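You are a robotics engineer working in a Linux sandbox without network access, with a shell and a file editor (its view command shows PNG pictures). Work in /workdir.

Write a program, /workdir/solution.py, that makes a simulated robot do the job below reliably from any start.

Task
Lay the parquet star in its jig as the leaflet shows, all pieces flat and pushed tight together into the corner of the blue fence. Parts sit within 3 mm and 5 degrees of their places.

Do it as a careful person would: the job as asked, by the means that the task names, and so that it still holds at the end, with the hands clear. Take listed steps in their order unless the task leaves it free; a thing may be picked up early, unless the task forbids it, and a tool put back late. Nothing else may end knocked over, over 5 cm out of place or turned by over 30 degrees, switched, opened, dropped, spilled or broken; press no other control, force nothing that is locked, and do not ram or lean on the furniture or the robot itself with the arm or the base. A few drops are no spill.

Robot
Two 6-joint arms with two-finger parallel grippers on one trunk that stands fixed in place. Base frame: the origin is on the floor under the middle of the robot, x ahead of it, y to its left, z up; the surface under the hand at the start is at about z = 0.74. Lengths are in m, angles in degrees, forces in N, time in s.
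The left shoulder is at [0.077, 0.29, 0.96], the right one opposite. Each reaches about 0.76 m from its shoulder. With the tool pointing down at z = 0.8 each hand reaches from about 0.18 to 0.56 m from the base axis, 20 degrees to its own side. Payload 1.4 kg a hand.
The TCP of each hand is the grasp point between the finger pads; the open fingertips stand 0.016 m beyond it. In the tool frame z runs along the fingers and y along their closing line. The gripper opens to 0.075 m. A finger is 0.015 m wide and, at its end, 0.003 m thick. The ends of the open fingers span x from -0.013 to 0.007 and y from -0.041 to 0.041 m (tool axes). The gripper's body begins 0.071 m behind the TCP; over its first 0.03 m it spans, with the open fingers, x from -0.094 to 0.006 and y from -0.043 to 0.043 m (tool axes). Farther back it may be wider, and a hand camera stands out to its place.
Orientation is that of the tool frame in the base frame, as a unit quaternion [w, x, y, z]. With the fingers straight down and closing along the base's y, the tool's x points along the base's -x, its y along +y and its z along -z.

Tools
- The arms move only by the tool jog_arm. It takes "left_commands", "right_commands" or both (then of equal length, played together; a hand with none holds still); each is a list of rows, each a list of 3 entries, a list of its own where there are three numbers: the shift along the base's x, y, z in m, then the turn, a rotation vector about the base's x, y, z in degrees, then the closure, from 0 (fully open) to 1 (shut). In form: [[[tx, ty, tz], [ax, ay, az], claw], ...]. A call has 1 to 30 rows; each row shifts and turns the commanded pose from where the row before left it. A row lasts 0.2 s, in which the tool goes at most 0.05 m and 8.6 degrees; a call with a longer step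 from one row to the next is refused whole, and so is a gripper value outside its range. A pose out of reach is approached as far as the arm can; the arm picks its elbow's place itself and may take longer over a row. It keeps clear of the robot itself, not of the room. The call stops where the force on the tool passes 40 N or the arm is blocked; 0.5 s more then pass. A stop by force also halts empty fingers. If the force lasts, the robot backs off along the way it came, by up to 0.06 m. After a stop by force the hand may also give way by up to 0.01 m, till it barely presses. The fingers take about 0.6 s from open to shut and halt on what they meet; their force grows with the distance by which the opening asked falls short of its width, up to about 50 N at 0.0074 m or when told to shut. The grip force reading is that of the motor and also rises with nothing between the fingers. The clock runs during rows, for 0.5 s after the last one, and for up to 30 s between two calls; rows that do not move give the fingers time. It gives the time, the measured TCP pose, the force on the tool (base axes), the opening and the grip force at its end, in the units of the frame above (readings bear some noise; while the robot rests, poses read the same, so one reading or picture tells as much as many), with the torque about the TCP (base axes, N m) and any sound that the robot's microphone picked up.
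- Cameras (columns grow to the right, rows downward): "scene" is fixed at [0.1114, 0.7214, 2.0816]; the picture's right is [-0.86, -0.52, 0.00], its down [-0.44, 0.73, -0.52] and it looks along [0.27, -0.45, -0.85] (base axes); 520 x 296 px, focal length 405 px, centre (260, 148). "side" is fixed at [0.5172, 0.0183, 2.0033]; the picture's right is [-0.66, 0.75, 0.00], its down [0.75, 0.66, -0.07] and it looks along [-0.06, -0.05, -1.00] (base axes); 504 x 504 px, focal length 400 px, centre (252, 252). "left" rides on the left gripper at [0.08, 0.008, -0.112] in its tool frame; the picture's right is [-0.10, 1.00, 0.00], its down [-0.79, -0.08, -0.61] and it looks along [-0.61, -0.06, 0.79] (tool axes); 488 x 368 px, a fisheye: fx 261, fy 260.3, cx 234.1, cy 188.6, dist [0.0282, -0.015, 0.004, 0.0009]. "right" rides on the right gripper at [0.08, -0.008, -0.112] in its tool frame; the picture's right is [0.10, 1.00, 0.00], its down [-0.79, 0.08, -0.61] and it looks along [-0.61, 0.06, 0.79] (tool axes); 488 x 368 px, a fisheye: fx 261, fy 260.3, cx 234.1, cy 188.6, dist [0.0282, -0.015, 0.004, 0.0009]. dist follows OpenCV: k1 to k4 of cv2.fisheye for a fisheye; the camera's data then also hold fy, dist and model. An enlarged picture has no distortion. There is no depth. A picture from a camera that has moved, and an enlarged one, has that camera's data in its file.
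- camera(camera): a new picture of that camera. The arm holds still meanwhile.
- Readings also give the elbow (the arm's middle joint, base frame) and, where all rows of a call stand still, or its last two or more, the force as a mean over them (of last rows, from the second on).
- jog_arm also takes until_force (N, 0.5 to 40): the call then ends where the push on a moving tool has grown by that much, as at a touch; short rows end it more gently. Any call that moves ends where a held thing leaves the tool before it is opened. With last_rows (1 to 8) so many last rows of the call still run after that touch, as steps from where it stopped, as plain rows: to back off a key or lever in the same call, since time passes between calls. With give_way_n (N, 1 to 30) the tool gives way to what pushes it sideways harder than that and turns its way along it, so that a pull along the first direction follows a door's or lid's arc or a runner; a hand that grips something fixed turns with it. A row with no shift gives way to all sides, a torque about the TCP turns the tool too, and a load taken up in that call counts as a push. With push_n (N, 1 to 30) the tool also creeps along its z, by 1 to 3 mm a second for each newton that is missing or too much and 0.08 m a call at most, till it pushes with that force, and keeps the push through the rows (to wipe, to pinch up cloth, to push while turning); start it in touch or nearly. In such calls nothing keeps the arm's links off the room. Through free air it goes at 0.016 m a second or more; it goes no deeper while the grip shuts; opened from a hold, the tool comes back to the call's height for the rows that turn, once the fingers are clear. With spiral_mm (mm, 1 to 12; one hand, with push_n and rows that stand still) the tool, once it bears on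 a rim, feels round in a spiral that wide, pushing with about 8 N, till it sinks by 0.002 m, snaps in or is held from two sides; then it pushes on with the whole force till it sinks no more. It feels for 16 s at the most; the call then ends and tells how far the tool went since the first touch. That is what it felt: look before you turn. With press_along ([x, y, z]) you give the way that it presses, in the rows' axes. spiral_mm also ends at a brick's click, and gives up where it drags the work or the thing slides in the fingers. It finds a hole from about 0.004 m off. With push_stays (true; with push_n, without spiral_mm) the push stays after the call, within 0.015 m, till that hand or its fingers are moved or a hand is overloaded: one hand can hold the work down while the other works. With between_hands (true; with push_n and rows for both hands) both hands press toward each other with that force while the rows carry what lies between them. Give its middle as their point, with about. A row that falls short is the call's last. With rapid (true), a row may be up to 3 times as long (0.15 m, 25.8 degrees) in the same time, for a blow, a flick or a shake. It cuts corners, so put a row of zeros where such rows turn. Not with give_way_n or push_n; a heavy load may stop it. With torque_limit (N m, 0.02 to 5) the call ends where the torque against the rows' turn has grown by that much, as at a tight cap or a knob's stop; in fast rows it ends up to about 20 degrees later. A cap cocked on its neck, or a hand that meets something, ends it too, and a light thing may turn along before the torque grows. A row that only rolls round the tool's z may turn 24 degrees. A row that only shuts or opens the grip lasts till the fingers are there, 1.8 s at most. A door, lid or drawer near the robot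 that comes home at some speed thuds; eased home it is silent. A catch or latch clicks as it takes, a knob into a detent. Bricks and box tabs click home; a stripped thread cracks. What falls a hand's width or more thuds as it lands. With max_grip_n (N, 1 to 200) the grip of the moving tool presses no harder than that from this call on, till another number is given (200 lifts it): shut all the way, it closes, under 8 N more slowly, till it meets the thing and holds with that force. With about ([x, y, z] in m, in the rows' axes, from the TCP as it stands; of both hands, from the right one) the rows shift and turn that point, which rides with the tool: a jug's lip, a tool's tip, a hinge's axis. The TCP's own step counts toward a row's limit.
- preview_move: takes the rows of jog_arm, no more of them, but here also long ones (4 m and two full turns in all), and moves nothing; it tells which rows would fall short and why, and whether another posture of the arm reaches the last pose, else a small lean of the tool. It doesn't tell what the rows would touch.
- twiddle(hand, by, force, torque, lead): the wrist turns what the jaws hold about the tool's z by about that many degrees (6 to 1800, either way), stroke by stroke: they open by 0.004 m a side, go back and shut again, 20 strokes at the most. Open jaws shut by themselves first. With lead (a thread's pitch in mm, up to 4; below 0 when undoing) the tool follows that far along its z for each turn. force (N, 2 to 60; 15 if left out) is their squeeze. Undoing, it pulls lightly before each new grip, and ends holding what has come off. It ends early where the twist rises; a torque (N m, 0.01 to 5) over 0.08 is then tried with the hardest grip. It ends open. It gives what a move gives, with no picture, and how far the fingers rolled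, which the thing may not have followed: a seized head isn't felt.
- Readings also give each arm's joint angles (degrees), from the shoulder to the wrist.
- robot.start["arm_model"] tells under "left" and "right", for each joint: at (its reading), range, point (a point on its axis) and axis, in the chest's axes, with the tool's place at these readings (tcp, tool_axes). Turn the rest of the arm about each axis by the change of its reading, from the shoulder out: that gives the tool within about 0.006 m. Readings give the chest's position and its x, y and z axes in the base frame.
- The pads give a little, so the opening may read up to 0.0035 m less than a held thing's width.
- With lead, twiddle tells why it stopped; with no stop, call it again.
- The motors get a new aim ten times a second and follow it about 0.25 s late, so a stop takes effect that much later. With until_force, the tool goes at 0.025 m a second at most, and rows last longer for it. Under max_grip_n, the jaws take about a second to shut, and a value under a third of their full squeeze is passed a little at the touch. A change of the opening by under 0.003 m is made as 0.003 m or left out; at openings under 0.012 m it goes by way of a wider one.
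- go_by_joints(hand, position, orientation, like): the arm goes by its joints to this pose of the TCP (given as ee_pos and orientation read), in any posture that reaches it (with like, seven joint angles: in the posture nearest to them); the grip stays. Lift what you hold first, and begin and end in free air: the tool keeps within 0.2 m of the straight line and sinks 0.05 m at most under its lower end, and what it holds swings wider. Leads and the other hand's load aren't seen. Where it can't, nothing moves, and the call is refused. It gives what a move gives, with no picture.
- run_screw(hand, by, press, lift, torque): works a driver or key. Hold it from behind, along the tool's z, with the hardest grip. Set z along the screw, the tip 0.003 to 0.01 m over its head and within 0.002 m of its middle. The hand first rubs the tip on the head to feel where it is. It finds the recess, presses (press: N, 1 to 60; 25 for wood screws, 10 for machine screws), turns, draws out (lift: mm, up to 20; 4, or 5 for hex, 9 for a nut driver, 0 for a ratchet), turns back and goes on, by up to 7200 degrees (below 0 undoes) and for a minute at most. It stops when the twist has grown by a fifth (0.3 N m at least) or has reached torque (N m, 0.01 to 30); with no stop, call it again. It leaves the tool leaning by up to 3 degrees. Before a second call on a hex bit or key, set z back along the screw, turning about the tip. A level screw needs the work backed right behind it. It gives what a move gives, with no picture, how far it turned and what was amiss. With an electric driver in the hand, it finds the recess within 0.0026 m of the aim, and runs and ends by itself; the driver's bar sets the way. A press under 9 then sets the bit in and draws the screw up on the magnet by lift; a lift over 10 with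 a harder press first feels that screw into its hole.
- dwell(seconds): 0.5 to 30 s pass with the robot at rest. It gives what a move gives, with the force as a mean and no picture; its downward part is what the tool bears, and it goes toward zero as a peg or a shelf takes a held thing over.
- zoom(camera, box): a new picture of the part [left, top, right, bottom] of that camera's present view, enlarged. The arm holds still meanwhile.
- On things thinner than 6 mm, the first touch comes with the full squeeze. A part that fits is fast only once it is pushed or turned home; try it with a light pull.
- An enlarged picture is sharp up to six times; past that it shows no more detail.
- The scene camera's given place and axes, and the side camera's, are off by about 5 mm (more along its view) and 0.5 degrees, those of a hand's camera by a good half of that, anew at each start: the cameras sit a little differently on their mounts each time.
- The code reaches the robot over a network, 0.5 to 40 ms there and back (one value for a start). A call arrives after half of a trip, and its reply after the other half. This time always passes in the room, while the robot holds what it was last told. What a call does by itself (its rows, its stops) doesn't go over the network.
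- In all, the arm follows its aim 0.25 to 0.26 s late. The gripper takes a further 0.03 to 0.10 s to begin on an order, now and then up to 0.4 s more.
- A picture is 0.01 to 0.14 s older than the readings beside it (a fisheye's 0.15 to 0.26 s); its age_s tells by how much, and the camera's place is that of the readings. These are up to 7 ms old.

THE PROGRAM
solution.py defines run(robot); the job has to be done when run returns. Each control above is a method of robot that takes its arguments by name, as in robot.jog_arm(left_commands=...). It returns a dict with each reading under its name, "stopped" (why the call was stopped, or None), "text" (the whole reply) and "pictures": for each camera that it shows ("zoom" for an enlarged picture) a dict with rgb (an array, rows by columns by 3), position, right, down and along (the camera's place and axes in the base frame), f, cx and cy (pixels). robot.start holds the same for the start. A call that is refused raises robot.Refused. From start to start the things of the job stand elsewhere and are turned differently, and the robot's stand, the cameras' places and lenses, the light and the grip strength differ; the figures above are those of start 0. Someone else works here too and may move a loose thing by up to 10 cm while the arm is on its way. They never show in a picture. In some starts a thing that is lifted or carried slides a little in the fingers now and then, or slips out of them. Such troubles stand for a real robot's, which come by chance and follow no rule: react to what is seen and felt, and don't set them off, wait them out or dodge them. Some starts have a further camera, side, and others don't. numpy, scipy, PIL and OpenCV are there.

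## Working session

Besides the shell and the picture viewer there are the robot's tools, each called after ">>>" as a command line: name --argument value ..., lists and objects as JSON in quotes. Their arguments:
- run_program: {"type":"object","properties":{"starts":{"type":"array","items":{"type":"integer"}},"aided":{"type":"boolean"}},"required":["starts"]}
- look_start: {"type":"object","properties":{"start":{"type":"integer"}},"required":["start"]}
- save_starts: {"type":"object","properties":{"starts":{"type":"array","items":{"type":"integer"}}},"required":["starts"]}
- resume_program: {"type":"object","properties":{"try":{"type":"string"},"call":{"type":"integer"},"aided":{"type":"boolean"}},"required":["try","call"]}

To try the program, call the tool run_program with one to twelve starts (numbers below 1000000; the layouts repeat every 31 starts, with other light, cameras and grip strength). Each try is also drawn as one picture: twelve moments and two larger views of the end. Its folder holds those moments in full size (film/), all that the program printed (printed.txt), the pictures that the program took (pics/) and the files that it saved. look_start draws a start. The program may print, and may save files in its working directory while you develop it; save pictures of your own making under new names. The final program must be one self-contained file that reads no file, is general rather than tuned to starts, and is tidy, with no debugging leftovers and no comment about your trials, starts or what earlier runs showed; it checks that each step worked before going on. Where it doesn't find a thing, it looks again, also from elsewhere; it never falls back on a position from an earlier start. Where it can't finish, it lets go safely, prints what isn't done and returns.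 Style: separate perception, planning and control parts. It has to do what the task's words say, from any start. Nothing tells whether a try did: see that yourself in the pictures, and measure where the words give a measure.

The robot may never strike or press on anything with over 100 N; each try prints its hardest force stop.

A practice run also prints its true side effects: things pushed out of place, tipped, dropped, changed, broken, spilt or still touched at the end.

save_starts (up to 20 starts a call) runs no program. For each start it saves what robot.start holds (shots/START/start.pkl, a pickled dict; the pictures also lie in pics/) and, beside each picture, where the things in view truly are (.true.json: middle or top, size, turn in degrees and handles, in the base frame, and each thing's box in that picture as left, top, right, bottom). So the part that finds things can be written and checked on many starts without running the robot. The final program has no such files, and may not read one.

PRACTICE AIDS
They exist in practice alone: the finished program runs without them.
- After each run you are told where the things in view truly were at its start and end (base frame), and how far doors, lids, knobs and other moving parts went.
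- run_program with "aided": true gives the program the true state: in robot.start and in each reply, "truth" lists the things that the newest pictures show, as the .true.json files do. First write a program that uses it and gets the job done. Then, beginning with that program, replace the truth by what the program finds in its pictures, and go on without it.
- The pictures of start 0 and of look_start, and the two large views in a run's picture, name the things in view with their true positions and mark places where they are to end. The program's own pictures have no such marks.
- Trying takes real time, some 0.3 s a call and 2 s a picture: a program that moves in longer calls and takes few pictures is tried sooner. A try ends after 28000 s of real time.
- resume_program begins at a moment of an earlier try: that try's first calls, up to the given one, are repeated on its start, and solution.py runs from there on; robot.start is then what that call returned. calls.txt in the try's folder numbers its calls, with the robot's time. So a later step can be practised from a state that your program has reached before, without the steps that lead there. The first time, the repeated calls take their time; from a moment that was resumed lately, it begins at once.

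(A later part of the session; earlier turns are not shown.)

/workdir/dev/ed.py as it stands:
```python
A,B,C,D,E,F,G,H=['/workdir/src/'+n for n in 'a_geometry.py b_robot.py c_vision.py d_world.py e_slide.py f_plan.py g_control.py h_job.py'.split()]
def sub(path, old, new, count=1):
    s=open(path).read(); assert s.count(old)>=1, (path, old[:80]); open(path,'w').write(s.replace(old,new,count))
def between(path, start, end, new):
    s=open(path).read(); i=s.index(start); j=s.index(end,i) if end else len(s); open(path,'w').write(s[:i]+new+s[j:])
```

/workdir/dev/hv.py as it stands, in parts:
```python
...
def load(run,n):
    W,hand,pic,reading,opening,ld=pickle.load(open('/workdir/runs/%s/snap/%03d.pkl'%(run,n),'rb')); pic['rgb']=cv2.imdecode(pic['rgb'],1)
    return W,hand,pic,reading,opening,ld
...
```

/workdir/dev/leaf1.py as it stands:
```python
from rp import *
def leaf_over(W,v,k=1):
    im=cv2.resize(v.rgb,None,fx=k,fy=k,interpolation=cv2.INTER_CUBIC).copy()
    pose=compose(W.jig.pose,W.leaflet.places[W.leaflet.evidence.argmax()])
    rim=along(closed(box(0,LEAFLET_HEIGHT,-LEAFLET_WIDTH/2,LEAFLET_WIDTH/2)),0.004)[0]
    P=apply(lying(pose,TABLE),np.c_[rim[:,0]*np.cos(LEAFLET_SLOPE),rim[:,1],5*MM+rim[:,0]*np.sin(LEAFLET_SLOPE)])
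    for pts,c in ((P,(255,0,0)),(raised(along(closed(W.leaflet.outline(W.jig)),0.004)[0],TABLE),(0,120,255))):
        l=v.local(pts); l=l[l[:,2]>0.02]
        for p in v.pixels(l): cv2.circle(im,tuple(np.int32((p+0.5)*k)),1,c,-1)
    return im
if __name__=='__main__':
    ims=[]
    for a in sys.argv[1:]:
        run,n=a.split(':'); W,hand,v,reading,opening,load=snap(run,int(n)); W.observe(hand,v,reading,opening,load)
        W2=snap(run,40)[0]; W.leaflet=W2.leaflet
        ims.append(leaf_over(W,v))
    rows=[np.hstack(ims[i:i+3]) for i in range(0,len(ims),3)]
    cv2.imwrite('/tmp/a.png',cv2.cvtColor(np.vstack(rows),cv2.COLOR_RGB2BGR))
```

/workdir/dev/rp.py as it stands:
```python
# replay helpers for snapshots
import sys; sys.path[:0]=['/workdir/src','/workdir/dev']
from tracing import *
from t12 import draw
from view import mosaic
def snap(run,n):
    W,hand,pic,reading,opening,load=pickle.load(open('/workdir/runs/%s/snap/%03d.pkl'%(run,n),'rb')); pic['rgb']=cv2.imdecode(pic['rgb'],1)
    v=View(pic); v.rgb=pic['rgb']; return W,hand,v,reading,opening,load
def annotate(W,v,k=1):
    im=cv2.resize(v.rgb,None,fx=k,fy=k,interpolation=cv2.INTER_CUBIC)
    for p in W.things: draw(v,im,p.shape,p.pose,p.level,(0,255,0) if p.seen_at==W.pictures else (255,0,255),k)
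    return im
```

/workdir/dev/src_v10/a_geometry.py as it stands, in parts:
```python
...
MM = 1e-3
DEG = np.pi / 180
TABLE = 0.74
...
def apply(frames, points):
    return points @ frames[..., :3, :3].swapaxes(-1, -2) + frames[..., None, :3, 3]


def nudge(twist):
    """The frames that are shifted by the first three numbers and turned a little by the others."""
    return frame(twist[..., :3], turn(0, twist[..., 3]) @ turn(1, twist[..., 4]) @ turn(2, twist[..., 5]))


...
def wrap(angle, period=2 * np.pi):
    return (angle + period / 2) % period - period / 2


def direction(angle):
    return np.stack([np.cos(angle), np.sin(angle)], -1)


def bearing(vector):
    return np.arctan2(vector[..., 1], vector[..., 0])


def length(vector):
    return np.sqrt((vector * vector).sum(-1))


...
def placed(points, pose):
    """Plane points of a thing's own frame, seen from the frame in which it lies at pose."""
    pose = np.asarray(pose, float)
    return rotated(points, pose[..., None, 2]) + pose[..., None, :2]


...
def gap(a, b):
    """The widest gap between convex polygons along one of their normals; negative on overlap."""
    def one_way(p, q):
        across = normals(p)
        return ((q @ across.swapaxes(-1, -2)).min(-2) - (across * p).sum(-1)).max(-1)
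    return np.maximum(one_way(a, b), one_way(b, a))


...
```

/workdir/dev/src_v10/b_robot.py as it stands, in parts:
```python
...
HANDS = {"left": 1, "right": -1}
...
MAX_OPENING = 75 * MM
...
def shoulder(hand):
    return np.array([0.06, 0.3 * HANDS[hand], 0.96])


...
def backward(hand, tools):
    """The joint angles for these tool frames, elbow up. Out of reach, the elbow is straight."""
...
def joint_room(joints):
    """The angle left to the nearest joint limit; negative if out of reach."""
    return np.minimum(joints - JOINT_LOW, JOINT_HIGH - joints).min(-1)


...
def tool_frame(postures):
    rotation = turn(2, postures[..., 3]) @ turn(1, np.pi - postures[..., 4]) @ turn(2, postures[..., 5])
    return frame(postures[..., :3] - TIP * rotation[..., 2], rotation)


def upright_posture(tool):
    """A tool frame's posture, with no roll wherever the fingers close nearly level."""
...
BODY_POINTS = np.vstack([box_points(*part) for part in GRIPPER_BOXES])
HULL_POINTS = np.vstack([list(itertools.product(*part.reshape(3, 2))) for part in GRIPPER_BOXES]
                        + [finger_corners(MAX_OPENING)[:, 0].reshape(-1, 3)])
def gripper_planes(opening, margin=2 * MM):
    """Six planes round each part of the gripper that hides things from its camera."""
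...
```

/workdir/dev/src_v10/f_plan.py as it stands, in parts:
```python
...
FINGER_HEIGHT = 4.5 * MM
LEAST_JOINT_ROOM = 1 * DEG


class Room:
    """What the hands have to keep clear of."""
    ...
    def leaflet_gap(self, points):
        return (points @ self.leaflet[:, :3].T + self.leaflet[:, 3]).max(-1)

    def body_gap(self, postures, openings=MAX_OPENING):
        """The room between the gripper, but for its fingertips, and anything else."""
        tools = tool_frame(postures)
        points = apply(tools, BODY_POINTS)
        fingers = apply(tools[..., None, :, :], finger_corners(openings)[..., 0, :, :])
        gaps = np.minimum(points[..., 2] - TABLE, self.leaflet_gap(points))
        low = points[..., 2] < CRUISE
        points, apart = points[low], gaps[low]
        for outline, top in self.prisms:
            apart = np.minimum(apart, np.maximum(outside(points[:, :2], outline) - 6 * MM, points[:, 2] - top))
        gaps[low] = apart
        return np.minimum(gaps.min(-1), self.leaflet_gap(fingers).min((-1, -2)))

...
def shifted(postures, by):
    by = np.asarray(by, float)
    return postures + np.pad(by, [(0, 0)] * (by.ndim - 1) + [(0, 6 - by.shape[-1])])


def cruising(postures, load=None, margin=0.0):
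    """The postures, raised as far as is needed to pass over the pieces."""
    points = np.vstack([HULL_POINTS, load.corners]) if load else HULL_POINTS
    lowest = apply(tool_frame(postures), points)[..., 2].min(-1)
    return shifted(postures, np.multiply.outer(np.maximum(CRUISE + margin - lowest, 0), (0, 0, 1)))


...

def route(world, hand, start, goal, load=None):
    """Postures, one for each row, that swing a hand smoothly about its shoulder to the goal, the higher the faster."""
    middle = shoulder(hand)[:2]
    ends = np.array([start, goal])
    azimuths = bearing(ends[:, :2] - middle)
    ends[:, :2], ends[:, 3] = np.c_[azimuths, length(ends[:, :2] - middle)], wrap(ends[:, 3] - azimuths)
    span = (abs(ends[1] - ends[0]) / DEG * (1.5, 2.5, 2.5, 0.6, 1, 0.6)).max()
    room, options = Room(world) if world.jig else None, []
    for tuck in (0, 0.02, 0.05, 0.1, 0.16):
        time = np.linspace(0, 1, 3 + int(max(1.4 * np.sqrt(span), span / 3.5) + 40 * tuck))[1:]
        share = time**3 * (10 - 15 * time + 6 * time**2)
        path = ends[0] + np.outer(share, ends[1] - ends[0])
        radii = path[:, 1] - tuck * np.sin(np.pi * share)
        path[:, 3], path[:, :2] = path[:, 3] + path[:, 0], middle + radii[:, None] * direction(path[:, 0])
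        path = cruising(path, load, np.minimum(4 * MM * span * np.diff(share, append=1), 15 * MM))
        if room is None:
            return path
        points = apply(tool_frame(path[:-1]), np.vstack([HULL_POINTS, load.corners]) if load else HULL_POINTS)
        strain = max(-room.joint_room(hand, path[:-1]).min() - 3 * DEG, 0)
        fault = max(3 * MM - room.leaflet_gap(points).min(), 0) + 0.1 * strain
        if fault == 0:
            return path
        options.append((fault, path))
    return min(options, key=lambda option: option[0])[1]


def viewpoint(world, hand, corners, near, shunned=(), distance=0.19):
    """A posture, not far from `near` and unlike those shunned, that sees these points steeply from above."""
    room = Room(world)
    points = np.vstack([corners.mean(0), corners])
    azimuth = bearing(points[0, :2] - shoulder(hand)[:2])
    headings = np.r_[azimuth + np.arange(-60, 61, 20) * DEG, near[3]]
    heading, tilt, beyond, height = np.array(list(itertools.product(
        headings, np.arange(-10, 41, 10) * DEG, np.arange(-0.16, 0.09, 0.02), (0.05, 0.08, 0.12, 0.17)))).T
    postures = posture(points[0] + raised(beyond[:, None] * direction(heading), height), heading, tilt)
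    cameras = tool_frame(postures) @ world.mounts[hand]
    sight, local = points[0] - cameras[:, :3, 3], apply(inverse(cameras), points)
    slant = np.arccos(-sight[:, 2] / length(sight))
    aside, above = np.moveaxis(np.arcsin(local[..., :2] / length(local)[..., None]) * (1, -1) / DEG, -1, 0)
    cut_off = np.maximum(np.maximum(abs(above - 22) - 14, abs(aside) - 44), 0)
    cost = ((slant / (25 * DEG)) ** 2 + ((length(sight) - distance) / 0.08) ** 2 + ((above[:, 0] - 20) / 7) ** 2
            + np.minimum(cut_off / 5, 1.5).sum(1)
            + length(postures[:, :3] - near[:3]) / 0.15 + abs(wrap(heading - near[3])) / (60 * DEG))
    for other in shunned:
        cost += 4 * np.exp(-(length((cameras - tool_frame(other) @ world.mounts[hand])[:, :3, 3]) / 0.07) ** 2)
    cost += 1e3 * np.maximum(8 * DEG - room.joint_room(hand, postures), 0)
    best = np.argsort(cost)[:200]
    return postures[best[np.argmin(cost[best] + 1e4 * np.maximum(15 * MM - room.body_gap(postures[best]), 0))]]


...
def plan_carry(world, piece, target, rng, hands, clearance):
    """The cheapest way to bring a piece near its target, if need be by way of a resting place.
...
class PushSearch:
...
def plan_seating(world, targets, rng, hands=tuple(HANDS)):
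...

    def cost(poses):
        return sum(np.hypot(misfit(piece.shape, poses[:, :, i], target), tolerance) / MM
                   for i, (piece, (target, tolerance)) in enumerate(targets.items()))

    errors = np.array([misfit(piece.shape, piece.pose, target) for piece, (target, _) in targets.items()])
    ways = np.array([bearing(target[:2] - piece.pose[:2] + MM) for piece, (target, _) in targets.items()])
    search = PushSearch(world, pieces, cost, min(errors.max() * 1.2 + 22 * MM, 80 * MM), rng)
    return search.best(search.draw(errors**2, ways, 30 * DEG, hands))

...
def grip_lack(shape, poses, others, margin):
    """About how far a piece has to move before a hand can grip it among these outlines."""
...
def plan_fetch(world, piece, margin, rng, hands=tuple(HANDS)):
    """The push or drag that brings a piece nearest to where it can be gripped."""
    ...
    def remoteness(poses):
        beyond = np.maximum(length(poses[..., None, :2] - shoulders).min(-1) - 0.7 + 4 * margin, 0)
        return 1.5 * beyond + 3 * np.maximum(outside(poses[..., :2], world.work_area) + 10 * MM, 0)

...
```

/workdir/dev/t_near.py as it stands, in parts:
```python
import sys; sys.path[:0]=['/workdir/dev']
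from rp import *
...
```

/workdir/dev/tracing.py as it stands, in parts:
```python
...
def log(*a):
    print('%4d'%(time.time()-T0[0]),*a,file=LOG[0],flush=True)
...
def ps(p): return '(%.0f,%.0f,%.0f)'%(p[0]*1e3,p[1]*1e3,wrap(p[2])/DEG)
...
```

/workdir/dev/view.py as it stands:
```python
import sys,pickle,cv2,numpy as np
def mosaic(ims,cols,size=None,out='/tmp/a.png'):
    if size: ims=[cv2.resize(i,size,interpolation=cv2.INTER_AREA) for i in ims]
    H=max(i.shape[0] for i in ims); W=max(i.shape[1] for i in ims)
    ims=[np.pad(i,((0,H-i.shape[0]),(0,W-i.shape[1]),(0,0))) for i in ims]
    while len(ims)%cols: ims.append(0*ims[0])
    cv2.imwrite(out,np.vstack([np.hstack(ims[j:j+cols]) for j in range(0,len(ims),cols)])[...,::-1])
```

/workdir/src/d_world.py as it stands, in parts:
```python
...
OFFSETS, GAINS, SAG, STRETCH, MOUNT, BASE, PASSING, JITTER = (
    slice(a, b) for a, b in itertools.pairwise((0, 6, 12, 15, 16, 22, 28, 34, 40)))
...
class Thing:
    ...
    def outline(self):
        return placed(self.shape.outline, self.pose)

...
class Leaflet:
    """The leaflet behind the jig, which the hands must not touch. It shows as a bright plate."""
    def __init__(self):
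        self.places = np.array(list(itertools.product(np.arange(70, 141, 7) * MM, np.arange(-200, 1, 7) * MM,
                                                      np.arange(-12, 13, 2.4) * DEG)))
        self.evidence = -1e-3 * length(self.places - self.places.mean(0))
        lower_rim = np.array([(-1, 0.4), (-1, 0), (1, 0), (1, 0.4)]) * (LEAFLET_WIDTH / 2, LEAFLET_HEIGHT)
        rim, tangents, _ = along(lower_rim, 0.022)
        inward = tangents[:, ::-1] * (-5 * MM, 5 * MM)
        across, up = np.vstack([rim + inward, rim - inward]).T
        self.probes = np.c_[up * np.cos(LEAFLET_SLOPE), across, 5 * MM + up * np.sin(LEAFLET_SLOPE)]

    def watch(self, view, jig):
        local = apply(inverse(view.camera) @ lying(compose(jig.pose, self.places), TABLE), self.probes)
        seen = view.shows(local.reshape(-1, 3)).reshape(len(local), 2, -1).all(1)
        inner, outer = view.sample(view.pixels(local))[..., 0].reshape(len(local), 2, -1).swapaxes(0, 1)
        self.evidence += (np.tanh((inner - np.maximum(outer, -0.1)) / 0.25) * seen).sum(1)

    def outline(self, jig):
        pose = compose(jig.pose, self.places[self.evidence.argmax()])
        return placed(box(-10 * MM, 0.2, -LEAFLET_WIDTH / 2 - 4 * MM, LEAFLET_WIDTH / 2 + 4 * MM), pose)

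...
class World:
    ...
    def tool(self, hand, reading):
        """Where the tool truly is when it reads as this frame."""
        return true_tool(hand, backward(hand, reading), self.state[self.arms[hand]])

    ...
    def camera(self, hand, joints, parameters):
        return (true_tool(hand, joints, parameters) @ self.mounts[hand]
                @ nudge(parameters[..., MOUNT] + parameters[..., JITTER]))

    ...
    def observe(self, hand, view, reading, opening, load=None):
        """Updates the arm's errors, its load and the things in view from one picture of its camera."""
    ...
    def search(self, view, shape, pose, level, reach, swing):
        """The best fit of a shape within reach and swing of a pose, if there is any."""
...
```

View /tmp/a.png

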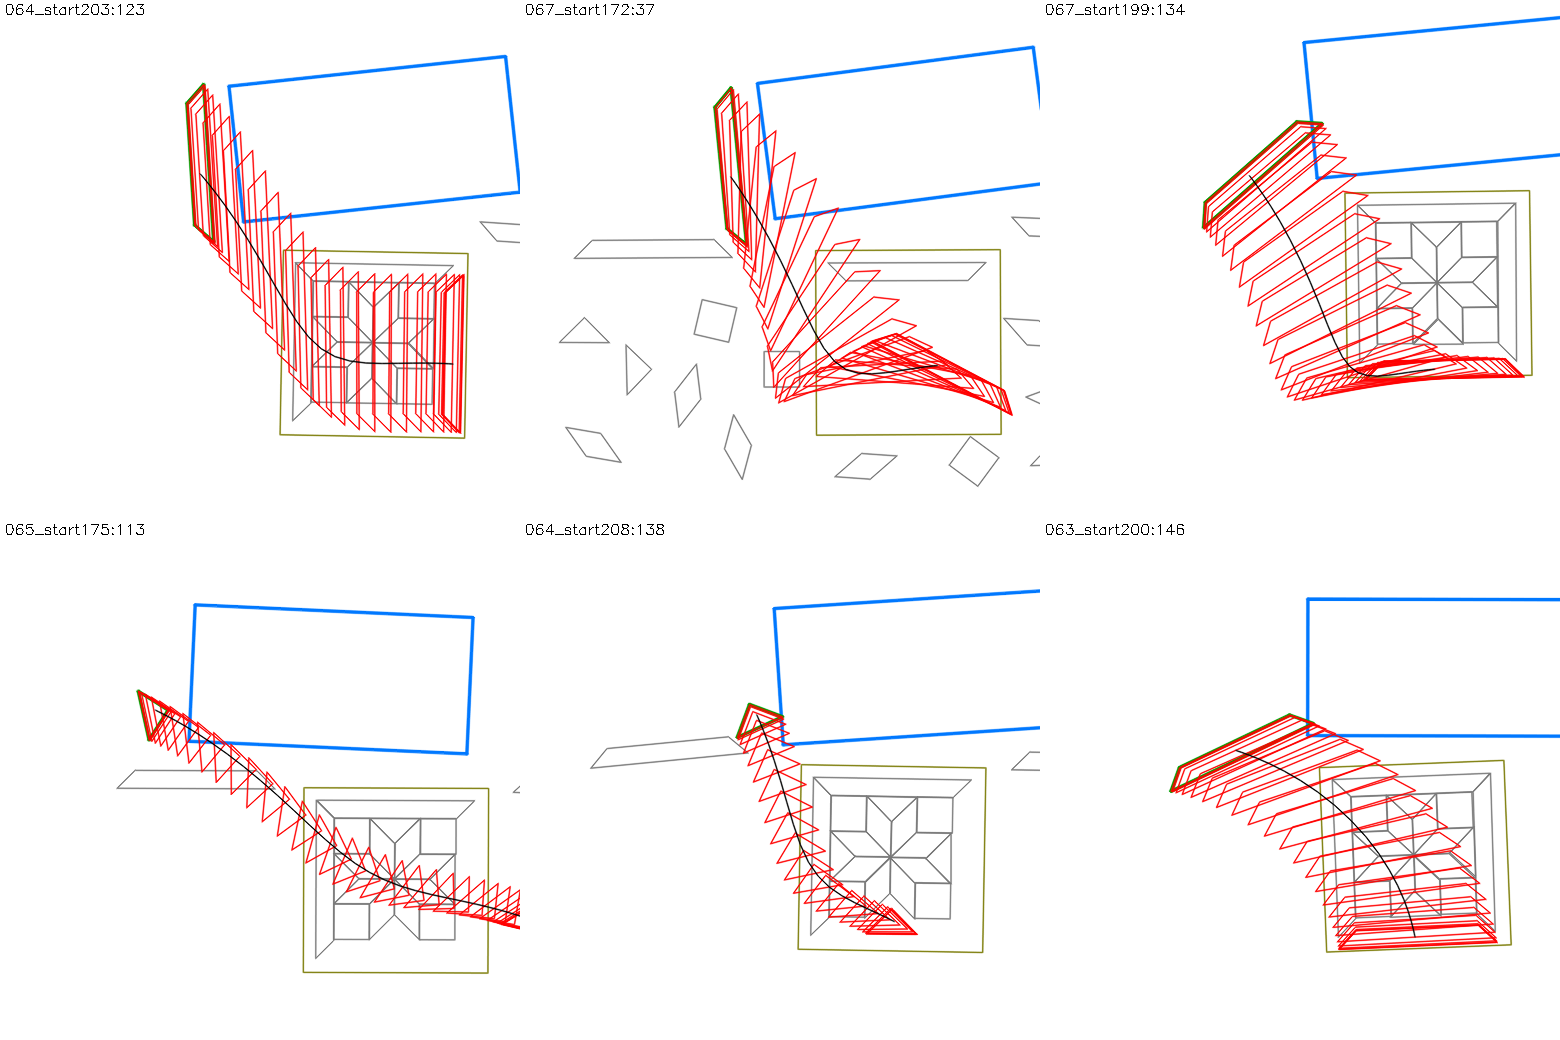

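```bash
cd /workdir/dev; cat > /tmp/e.py <<'EOF'
import sys; sys.path.insert(0,'/workdir/dev')
from ed import *
between(F,'def route(','def viewpoint(','''def swing(hand, start, goal, load, tuck=0.0):
    """Postures, one for each row, that swing a hand smoothly about its shoulder, the higher the faster.

    Halfway the arm is drawn in by tuck.
    """
    middle = shoulder(hand)[:2]
    ends = np.array([start, goal])
    azimuths = bearing(ends[:, :2] - middle)
    ends[:, :2], ends[:, 3] = np.c_[azimuths, length(ends[:, :2] - middle)], wrap(ends[:, 3] - azimuths)
    span = (abs(ends[1] - ends[0]) / DEG * (1.5, 2.5, 2.5, 0.6, 1, 0.6)).max()
    time = np.linspace(0, 1, 3 + int(max(1.4 * np.sqrt(span), span / 3.5) + 40 * tuck))[1:]
    share = time**3 * (10 - 15 * time + 6 * time**2)
    path = ends[0] + np.outer(share, ends[1] - ends[0])
    radii = path[:, 1] - tuck * np.sin(np.pi * share)
    path[:, 3], path[:, :2] = path[:, 3] + path[:, 0], middle + radii[:, None] * direction(path[:, 0])
    return cruising(path, load, np.minimum(4 * MM * span * np.diff(share, append=1), 15 * MM))


def routes(hand, start, goal, load):
    """Ways to a goal, the shortest first; the later ones pass a point nearer to the robot than one of the ends."""
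    for tuck in (0, 0.02, 0.05, 0.1, 0.16):
        yield swing(hand, start, goal, load, tuck)
    for back, aside, end in itertools.product((0.04, 0.08, 0.13, 0.2), (0, 0.04, 0.08), (start, goal)):
        via = shifted(end, (-back, aside * HANDS[hand]))
        yield np.vstack([swing(hand, start, via, load), swing(hand, via, goal, load)])


def route(world, hand, start, goal, load=None):
    """The first way to a goal that stays in reach and off the leaflet, or else the one that comes closest to that."""
    if not world.jig:
        return swing(hand, start, goal, load)
    room, options = Room(world), []
    for path in routes(hand, start, goal, load):
        strain = max(-room.joint_room(hand, path[:-1]).min() - 3 * DEG, 0)
        fault = room.leaflet_trespass(np.vstack([start, path]), load) + 0.1 * strain
        if fault == 0:
            return path
        options.append((round(fault / MM), path))
    return min(options, key=lambda option: option[0])[1]


''')
sub(F,'''    def body_gap(self, postures, openings=MAX_OPENING):
''','''    def leaflet_trespass(self, path, load):
        """By how much a hand or its load comes too near to the leaflet on a path; at the ends it is as near as it is."""
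        carried = [apply(load.grasp, load.piece.shape.edge_points[::3])] if load else []
        points = apply(tool_frame(path), np.vstack([BODY_POINTS, HULL_POINTS, *carried]))
        gaps, halfway = (self.leaflet_gap(some).min(1) for some in (points, (points[1:] + points[:-1]) / 2))
        from_ends = gaps[[0, -1]] + 0.2 * length(path[:, None, :2] - path[[0, -1], :2])
        needed = np.minimum(from_ends.min(1), LEAFLET_ROOM) - MM
        return max((needed - gaps).max(), (np.minimum(needed[1:], needed[:-1]) - halfway).max(), 0)

    def body_gap(self, postures, openings=MAX_OPENING):
''')
sub(F,'''LEAST_JOINT_ROOM = 1 * DEG
''','''LEAST_JOINT_ROOM = 1 * DEG
# The leaflet is light and easily tipped over, so hands and pieces stay this far from it.
LEAFLET_ROOM = 15 * MM
''')
sub(F,'''    def cost(poses):
        some = poses[:, ::3]
        others = [placed(other.shape.outline, some[:, :, i]) for i, other in enumerate(pieces) if i]
        others = np.stack(others + [np.broadcast_to(wall, some.shape[:2] + wall.shape) for wall in walls], 2)
        shoved = length(some[:, :, 1:, :2] - search.poses[1:, :2]).sum(-1) * (0.1 if piece.level == TABLE else 1)
        total = grip_lack(piece.shape, some[:, :, 0], others, margin) + remoteness(some).sum(-1) + shoved
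        return np.repeat(total, 3, 1)[:, :poses.shape[1]] / (3 * MM)
''','''    def crowding(outlines):
        """A cost for being near the leaflet, and for having been nearer to it at an earlier step."""
        near = np.maximum(LEAFLET_ROOM - gap(outlines, world.leaflet.outline(world.jig)), 0)
        return near + 4 * np.maximum.accumulate(near, 1)

    def cost(poses):
        some = poses[:, ::3]
        outlines = [placed(other.shape.outline, some[:, :, i]) for i, other in enumerate(pieces)]
        others = np.stack(outlines[1:] + [np.broadcast_to(wall, some.shape[:2] + wall.shape) for wall in walls], 2)
        shoved = length(some[:, :, 1:, :2] - search.poses[1:, :2]).sum(-1) * (0.1 if piece.level == TABLE else 1)
        total = grip_lack(piece.shape, some[:, :, 0], others, margin) + remoteness(some).sum(-1) + shoved
        return np.repeat(total + sum(map(crowding, outlines)), 3, 1)[:, :poses.shape[1]] / (3 * MM)
''')
EOF
python /tmp/e.py; awk 'length>120{print FILENAME": "FNR}' ../src/*.py; grep -n -A14 "^def gap" ../src/a_geometry.py; grep -n "edge_points" ../src/a_geometry.py; python leaf3.py 064_start203:123 067_start172:37 067_start199:134 065_start175:113 064_start208:138 063_start200:146
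```

```text
../src/f_plan.py: 46
154:def gap(a, b):
155-    """The widest gap between convex polygons along one of their normals; negative on overlap."""
156-    def one_way(p, q):
157-        across = normals(p)
158-        return ((q @ across.swapaxes(-1, -2)).min(-2) - (across * p).sum(-1)).max(-1)
159-    return np.maximum(one_way(a, b), one_way(b, a))
160-
161-
162-def least_gap(polygons, others, far=40 * MM):
163-    """For each quadrilateral its gap to the nearest of the others, up to `far`."""
164-    flat = polygons.reshape(-1, 4, 2)
165-    middles = flat.mean(1)
166-    sizes = length(flat - middles[:, None]).max(1)
167-    gaps = np.full(len(flat), far)
168-    for other in others:
222:        self.edge_points, self.edge_tangents, legs = map(np.concatenate, zip(*edges))
064_start203:123 left [738. 307. 796.] [ 4. 45.  0.] [-1. 45. -0.] 
 [ 38  38  39  42  45  49  53  56  58  59  59  59  56  50  39  23  11  13  16  22  30  40  53  67  81  95 105 113 118 121 122 122] 
 [  5   5  16  21  25  49  80 105 117 123 124 125 126 128 129 130 131 132 135 140 148 158 171 184 198 211 221 229 235 239 241 242] 
 [ 2  4 13 27 42 57 54 47 42 40 39 39 39 40 40 41 41 41 41 41 40 38 36 33 30 28 25 23 21 20 20 20]
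067_start172:37 left [730. 323. 797.] [366.  45.   0.] [-118.   45.   -0.] 
 [ 41  41  42  45  49  54  59  63  65  66  67  66  60  47  25  29  40  57  80 103 131 162 187 189 191 192 196 198 199 199] 
 [  7  11  20  23  28  55  87 112 125 131 132 133 134 134 135 134 133 133 135 140 148 158 171 180 173 167 164 162 161 161] 
 [ 4  5 14 28 43 58 54 46 42 39 39 39 39 39 39 40 41 43 46 51 46 42 39 37 32 26 21 19 18 18]
067_start199:134 left [630. 346. 795.] [311.  35.   0.] [-89.  35.  -0.] 
 [-15 -13  -1  14  25  27  27  24  18   6   1   6  16  32  51  73  98 125 152 180 205 232 255 268 277 284 288 289 289] 
 [ 75  78  90 106 115 116 117 116 111 101  88  88  77  58  72  89 109 130 152 173 194 213 229 244 255 263 267 269 269] 
 [ 8  8 13 21 26 27 27 27 28 30 33 36 41 44 47 49 50 50 49 44 39 34 30 27 25 23 22 21 21]
065_start175:113 left [720. 467. 794.] [372.  45.   0.] [-58.  45.   0.] 
 [ 34  34  34  33  59  77  75  75  75  73  70  68  67  64  61  58  53  49  47  46  48  51  58  67  78  92 107 122 138 154 168 179 189 199 207 212 215 216 216] 
 [ 14  14  14  23  53  75  85  87  87  88  88  88  87  86  85  83  81  80  78  76  76  78  83  90 100 111 124 138 152 166 178 188 197 204 209 212 214 215 215] 
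 [ 1  3 17 34 49 60 57 57 57 57 57 57 57 58 58 59 59 60 60 60 60 59 58 57 55 52 50 47 44 42 39 37 35 34 32 32 31 31 31]
064_start208:138 left [644. 100. 793.] [295.  45.   0.] [-91.  45.   0.] 
 [ -1   0  12  27  38  40  40  37  30  35  47  40  57  78 102 128 154 179 202 223 240 253 260 263 263] 
 [ 19  21  33  48  59  61  61  58  55  57  47  26  41  62  86 112 138 163 185 203 220 232 239 241 242] 
 [10 11 20 30 36 38 38 38 39 40 43 45 46 46 47 48 43 37 32 27 24 21 19 19 18]
063_start200:146 left [578. 338. 793.] [295.  24.   0.] [-87.  24.  -0.] 
 [  4   9  19  27  27  27  28  30  33  37  44  52  61  73  88 105 124 146 168 189 210 232 250 265 277 284 289 290 291] 
 [ 80  80  80  80  80  80  80  77  72  76  82  70  74  84  97 111 128 147 166 185 203 219 234 246 256 263 267 269 269] 
 [21 22 28 32 35 35 35 35 35 35 36 38 40 42 45 47 48 43 38 33 28 24 20 17 14 12 11 11 11]
```

View /tmp/a.png

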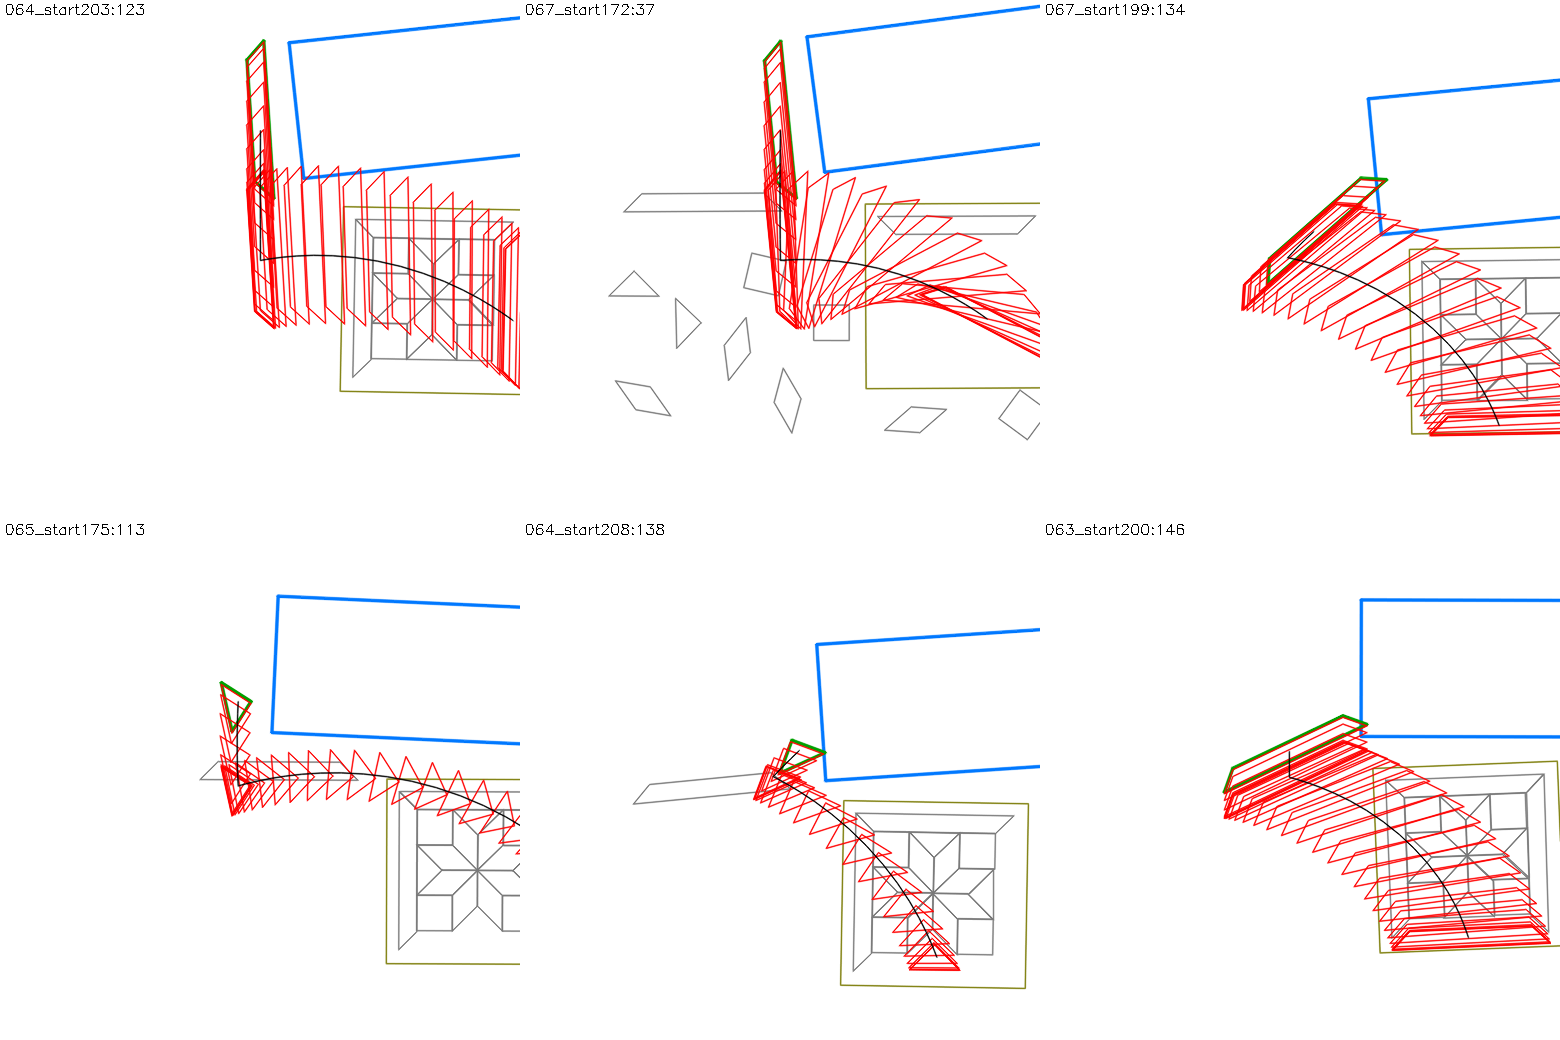

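```bash
cd /workdir/dev; cat > /tmp/e.py <<'EOF'
import sys; sys.path.insert(0,'/workdir/dev')
from ed import *
between(F,'    def leaflet_trespass','    def body_gap','''    def leaflet_trespass(self, path, load):
        """By how much a hand or its load comes too near to the leaflet on a path; less room will do by its ends."""
        carried = [load.corners, apply(load.grasp, load.piece.shape.edge_points[::3])] if load else []
        points = apply(tool_frame(path), np.vstack([BODY_POINTS, HULL_POINTS, *carried]))
        gaps, halfway = (self.leaflet_gap(some).min(1) for some in (points, (points[1:] + points[:-1]) / 2))
        gone = np.r_[0, np.cumsum(length(np.diff(path[:, :2], axis=0)))]
        by_ends = np.minimum(gaps[0] + 0.25 * gone, gaps[-1] + 0.25 * (gone[-1] - gone))
        needed = np.minimum(by_ends, LEAFLET_ROOM) - MM
        return max((needed - gaps).max(), (np.minimum(needed[1:], needed[:-1]) - halfway).max(), 0)

''')
EOF
python /tmp/e.py; awk 'length>120{print FILENAME": "FNR}' ../src/*.py
cat > leaf4.py <<'EOF'
from rp import *
import glob,os,re,time
def test(W,hand,start,goal,load,tag):
    t=time.time(); path=route(W,hand,start,goal,load); t=time.time()-t
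    k=[i for i,p in enumerate(routes(hand,start,goal,load)) if p.shape==path.shape and np.allclose(p,path)][0] if t>0.004 else 0
    room=Room(W); full=np.vstack([start,path]); f=room.leaflet_trespass(full,load)
    K[min(k,5)]+=1; T.append(t)
    if f>1.5*MM:
        g=room.leaflet_gap(apply(tool_frame(full),np.vstack([BODY_POINTS,HULL_POINTS]+([load.corners] if load else [])))).min(1)
        print(tag,hand,'k',k,'fault %.0f'%(f*1e3),'ends %.0f %.0f least %.0f'%(g[0]*1e3,g[-1]*1e3,g.min()*1e3),np.int32(start[:3]*1e3),np.int32(start[3:]/DEG),np.int32(goal[:3]*1e3),np.int32(goal[3:]/DEG),'room %.0f'%(room.joint_room(hand,path).min()/DEG))
    elif k>4 and room.joint_room(hand,path).min()<-3*DEG: print(tag,'strain',k,room.joint_room(hand,path).min()/DEG)
K=Counter(); T=[]
for d in sorted(glob.glob('/workdir/runs/06[3-7]_start*')):
    run=os.path.basename(d); last=None; act=None
    for l in open(d+'/log.txt'):
        m=re.search(r'(PUSH|DRAG|CARRY) (\w+) \w+ \(.*?\) \((-?\d+),(-?\d+),(-?\d+) h(-?\d+) t(-?\d+) r(-?\d+)\)',l)
        if m:
            p=np.array([float(x) for x in m.groups()[2:]])*np.r_[[MM]*3,[DEG]*3]
            b=re.search(r'by \[ *(-?[\d.]+) +(-?[\d.]+) *\]',l); e=shifted(p,np.array([float(x) for x in b.groups()])*MM) if b else p
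            if last and last[1]==m[2]: test(last[0],m[2],cruising(last[2]),cruising(p),None,run+' to '+m[1])
            act=(m[2],e,m[1])
        m=re.search(r'pic (\d+) ',l)
        if m:
            W,hand,pic,reading,opening,load=pickle.load(open(d+'/snap/%03d.pkl'%int(m[1]),'rb'))
            here=upright_posture(W.tool(hand,reading))
            if W.jig:
                if load: test(W,hand,cruising(load.origin,load),cruising(here,load),load,run+' load '+m[1])
                elif act and act[0]==hand and act[2]=='PUSH': test(W,hand,cruising(act[1]),here,None,run+' from '+m[1])
                elif last and last[1]==hand and int(m[1])>15: test(W,hand,cruising(last[2]),cruising(here),None,run+' look '+m[1])
            act=None; last=(W,hand,here) if W.jig else None
print(K,np.mean(T),np.max(T))
EOF
time python leaf4.py
```

```text
063_start196 look 144 strain 6 -4.37409074249373
063_start197 look 139 strain 6 -5.798626456194931
064_start203 load 123 left k 23 fault 2 ends 6 122 least 6 [738 307 796] [ 3 45  0] [445 -81 797] [-1 44  0] room 4
066_start196 look 137 strain 6 -4.519040035225297
066_start213 look 176 strain 17 -11.767500020430255
Counter({0: 8446, 5: 27, 2: 15, 3: 7}) 0.0011305748679625279 0.04246711730957031
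real	0m24.207s
user	0m21.118s
sys	0m1.283s
```

```bash
cd /workdir/dev; cat > /tmp/r.py <<'EOF'
import sys,time; sys.path.insert(0,'/workdir/dev')
from rp import *
for n in (129,131,132,133):
    W,hand,v,reading,opening,load=snap('067_start199',n); W.observe(hand,v,reading,opening,load)
    p=W.pieces[2]; o=W.leaflet.outline(W.jig); rng=np.random.default_rng(n)
    print('--',n,ps(p.pose),'gap %.0f'%(gap(p.outline,o)*1e3))
    for k in range(6):
        c=plan_carry(W,p,SLOTS[-1].pose,rng,tuple(HANDS),2.5*MM)
        if c: print('carry',c.cost,c.final); break
        t=time.time(); pl=plan_fetch(W,p,(14+4*k)*MM,rng)
        if not pl: print('none'); continue
        for q,pose in pl.outcome.items(): W.state[q.index]=pose
        print('drag' if pl.drag else 'push',np.round(pl.stroke*1e3),ps(p.pose),'gap %.0f'%(gap(p.outline,o)*1e3),'gain %.1f'%pl.gain,'%.1fs'%(time.time()-t))
EOF
python /tmp/r.py 2>&1 | grep -v "^ *[0-9]* \(CARRY\|PUSH\|DRAG\|   \)"
```

```text
-- 129 (742,433,-84) gap 57
drag [-24. -28.] (722,410,-84) gap 36 gain 13.6 0.7s
push [-75.  38.] (673,416,-71) gap 47 gain 37.6 1.2s
push [-78. -30.] (622,394,-51) gap 43 gain 41.9 1.2s
carry 3.7659240014970408 True
-- 131 (724,407,-86) gap 33
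push [-70.  46.] (696,446,-106) gap 88 gain 35.4 1.1s
push [-77.  14.] (640,458,-121) gap 130 gain 38.5 1.2s
carry 8.610168838049958 False
-- 132 (697,359,-78) gap -12
push [-79. -29.] (637,340,-50) gap -12 gain 40.6 1.2s
carry 3.6691110726600558 True
-- 133 (641,335,-49) gap -16
carry 3.5961297800458807 True
```

```bash
cd /workdir/dev; cat > leaf5.py <<'EOF'
from rp import *
import glob,os
seen=set()
for d in sorted(glob.glob('/workdir/runs/0[56]*_start*'),reverse=True):
    run=os.path.basename(d); lay=int(run.split('start')[1])%31
    if run[:3] in ('056','057','058','059','060','061','062') or lay in seen or not os.path.exists(d+'/snap/015.pkl'): continue
    try:
        L=Leaflet(); L.places=np.array(list(itertools.product(np.arange(42,169,7)*MM,np.arange(-242,43,7)*MM,np.arange(-16.8,17,2.4)*DEG))); L.evidence=-1e-3*length(L.places-L.places.mean(0))
        for n in (1,2,3,4,8,9,10,11):
            _,hand,v,reading,opening,load=snap(run,n); W=pickle.load(open(d+'/snap/%03d.pkl'%(n+1),'rb'))[0]
            par=W.state[W.arms[hand]]; v.camera=W.camera(hand,backward(hand,reading),par); v.mount=W.mounts[hand]@nudge(par[MOUNT]); v.blockers=gripper_planes(opening)@v.mount; v.colours=v.colours-W.white[hand]
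            L.watch(v,W.jig)
    except Exception as e: print(run,e); continue
    seen.add(lay)
    a=W.leaflet.places[W.leaflet.evidence.argmax()]; b=L.places[L.evidence.argmax()]
    print(run,lay,np.round(a/(MM,MM,DEG)),'%.0f'%W.leaflet.evidence.max(),np.round(b/(MM,MM,DEG)),'%.0f'%L.evidence.max(),'' if np.allclose(a,b) else '***')
EOF
time python leaf5.py
```

```text
067_start213 27 [ 105. -116.    2.] 133 [ 105. -116.    2.] 133 
067_start211 25 [  84. -130.    0.] 108 [  84. -130.    0.] 108 
067_start209 23 [105. -95.   2.] 137 [105. -95.   2.] 137 
067_start205 19 [  84. -116.    2.] 108 [  84. -116.    2.] 108 
067_start199 13 [  70. -151.    5.] 100 [  70. -151.    5.] 100 
067_start198 12 [  91. -165.   -2.] 93 [  91. -165.   -2.] 93 
067_start184 29 [ 126. -102.   -2.] 128 [ 126. -102.   -2.] 128 
067_start172 17 [ 105. -130.    7.] 64 [ 112. -228.    7.] 78 ***
066_start196 10 [ 91. -60.   0.] 125 [ 91. -60.   0.] 125 
066_start193 7 [ 133. -158.    0.] 109 [ 133. -158.    0.] 109 
065_start191 5 [ 112. -193.   -5.] 68 [ 112. -193.   -5.] 68 
065_start175 20 [ 91. -18.  -2.] 118 [ 91. -18.  -2.] 118 
064_start252 4 [ 112. -144.    2.] 106 [ 112. -144.    2.] 106 
064_start226 9 [  98. -137.    5.] 79 [ 105. -235.    5.] 134 ***
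064_start210 24 [ 105. -158.    5.] 95 [ 105. -158.    5.] 95 
064_start208 22 [  77. -165.    5.] 128 [  77. -165.    5.] 128 
063_start201 15 [ 98. -67.  10.] 141 [ 98. -67.  10.] 141 
063_start200 14 [  70. -179.   -2.] 55 [  70. -228.   -2.] 106 ***
063_start197 11 [ 112. -179.    2.] 135 [ 112. -179.    2.] 135 
063_start194 8 [133. -88.   0.] 55 [133. -88.   0.] 56 
063_start192 6 [  98. -151.    2.] 127 [  98. -151.    2.] 127 
055_start181 26 [ 84. -32.   0.] 111 [ 84. -32.   0.] 111 
055_start176 21 [  91. -123.   -2.] 90 [  91. -123.   -2.] 90 
055_start173 18 [ 126. -151.    2.] 127 [ 126. -151.    2.] 127 
real	0m59.385s
user	0m45.518s
sys	0m13.735s
```

```bash
cd /workdir/dev; cat > /tmp/e.py <<'EOF'
import sys; sys.path.insert(0,'/workdir/dev')
from ed import *
sub(D,'''itertools.product(np.arange(70, 141, 7) * MM, np.arange(-200, 1, 7) * MM,
                                                      np.arange(-12, 13, 2.4) * DEG)))''','''itertools.product(np.arange(49, 162, 7) * MM, np.arange(-305, 75, 7) * MM,
                                                      np.arange(-14.4, 15, 2.4) * DEG)))''')
EOF
python /tmp/e.py; cat > leaf6.py <<'EOF'
from leaf1 import *
import time
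ims=[]
for run in sys.argv[1:]:
    L=Leaflet(); vs={}; t=time.time()
    for n in (1,2,3,4,8,9,10,11):
        _,hand,v,reading,opening,load=snap(run,n); W=pickle.load(open('/workdir/runs/'+run+'/snap/%03d.pkl'%(n+1),'rb'))[0]
        par=W.state[W.arms[hand]]; v.camera=W.camera(hand,backward(hand,reading),par); v.mount=W.mounts[hand]@nudge(par[MOUNT]); v.blockers=gripper_planes(opening)@v.mount; v.colours=v.colours-W.white[hand]
        L.watch(v,W.jig); vs[n]=(W,v)
    print(run,np.round(L.places[L.evidence.argmax()]/(MM,MM,DEG)),L.evidence.max(),time.time()-t)
    for n in (2,9):
        W,v=vs[n]; W.leaflet=L; ims.append(cv2.resize(leaf_over(W,v),None,fx=.8,fy=.8,interpolation=cv2.INTER_AREA))
cv2.imwrite('/tmp/a.png',cv2.cvtColor(np.vstack([np.hstack(ims[i:i+4]) for i in range(0,len(ims),4)]),cv2.COLOR_RGB2BGR))
EOF
python leaf6.py 067_start172 065_start191 063_start194 063_start200 064_start226 055_start176
```

```text
067_start172 [ 112. -228.    7.] 77.84513124415736 3.0554869174957275
065_start191 [ 112. -193.   -5.] 68.42287393623712 2.7331316471099854
063_start194 [133. -88.   0.] 55.81808922625426 2.444331645965576
063_start200 [  70. -228.   -2.] 105.62603030587205 2.5390257835388184
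064_start226 [ 105. -235.    5.] 134.08428230216754 2.5604350566864014
055_start176 [  91. -123.   -2.] 90.00030623530219 2.5201210975646973
```

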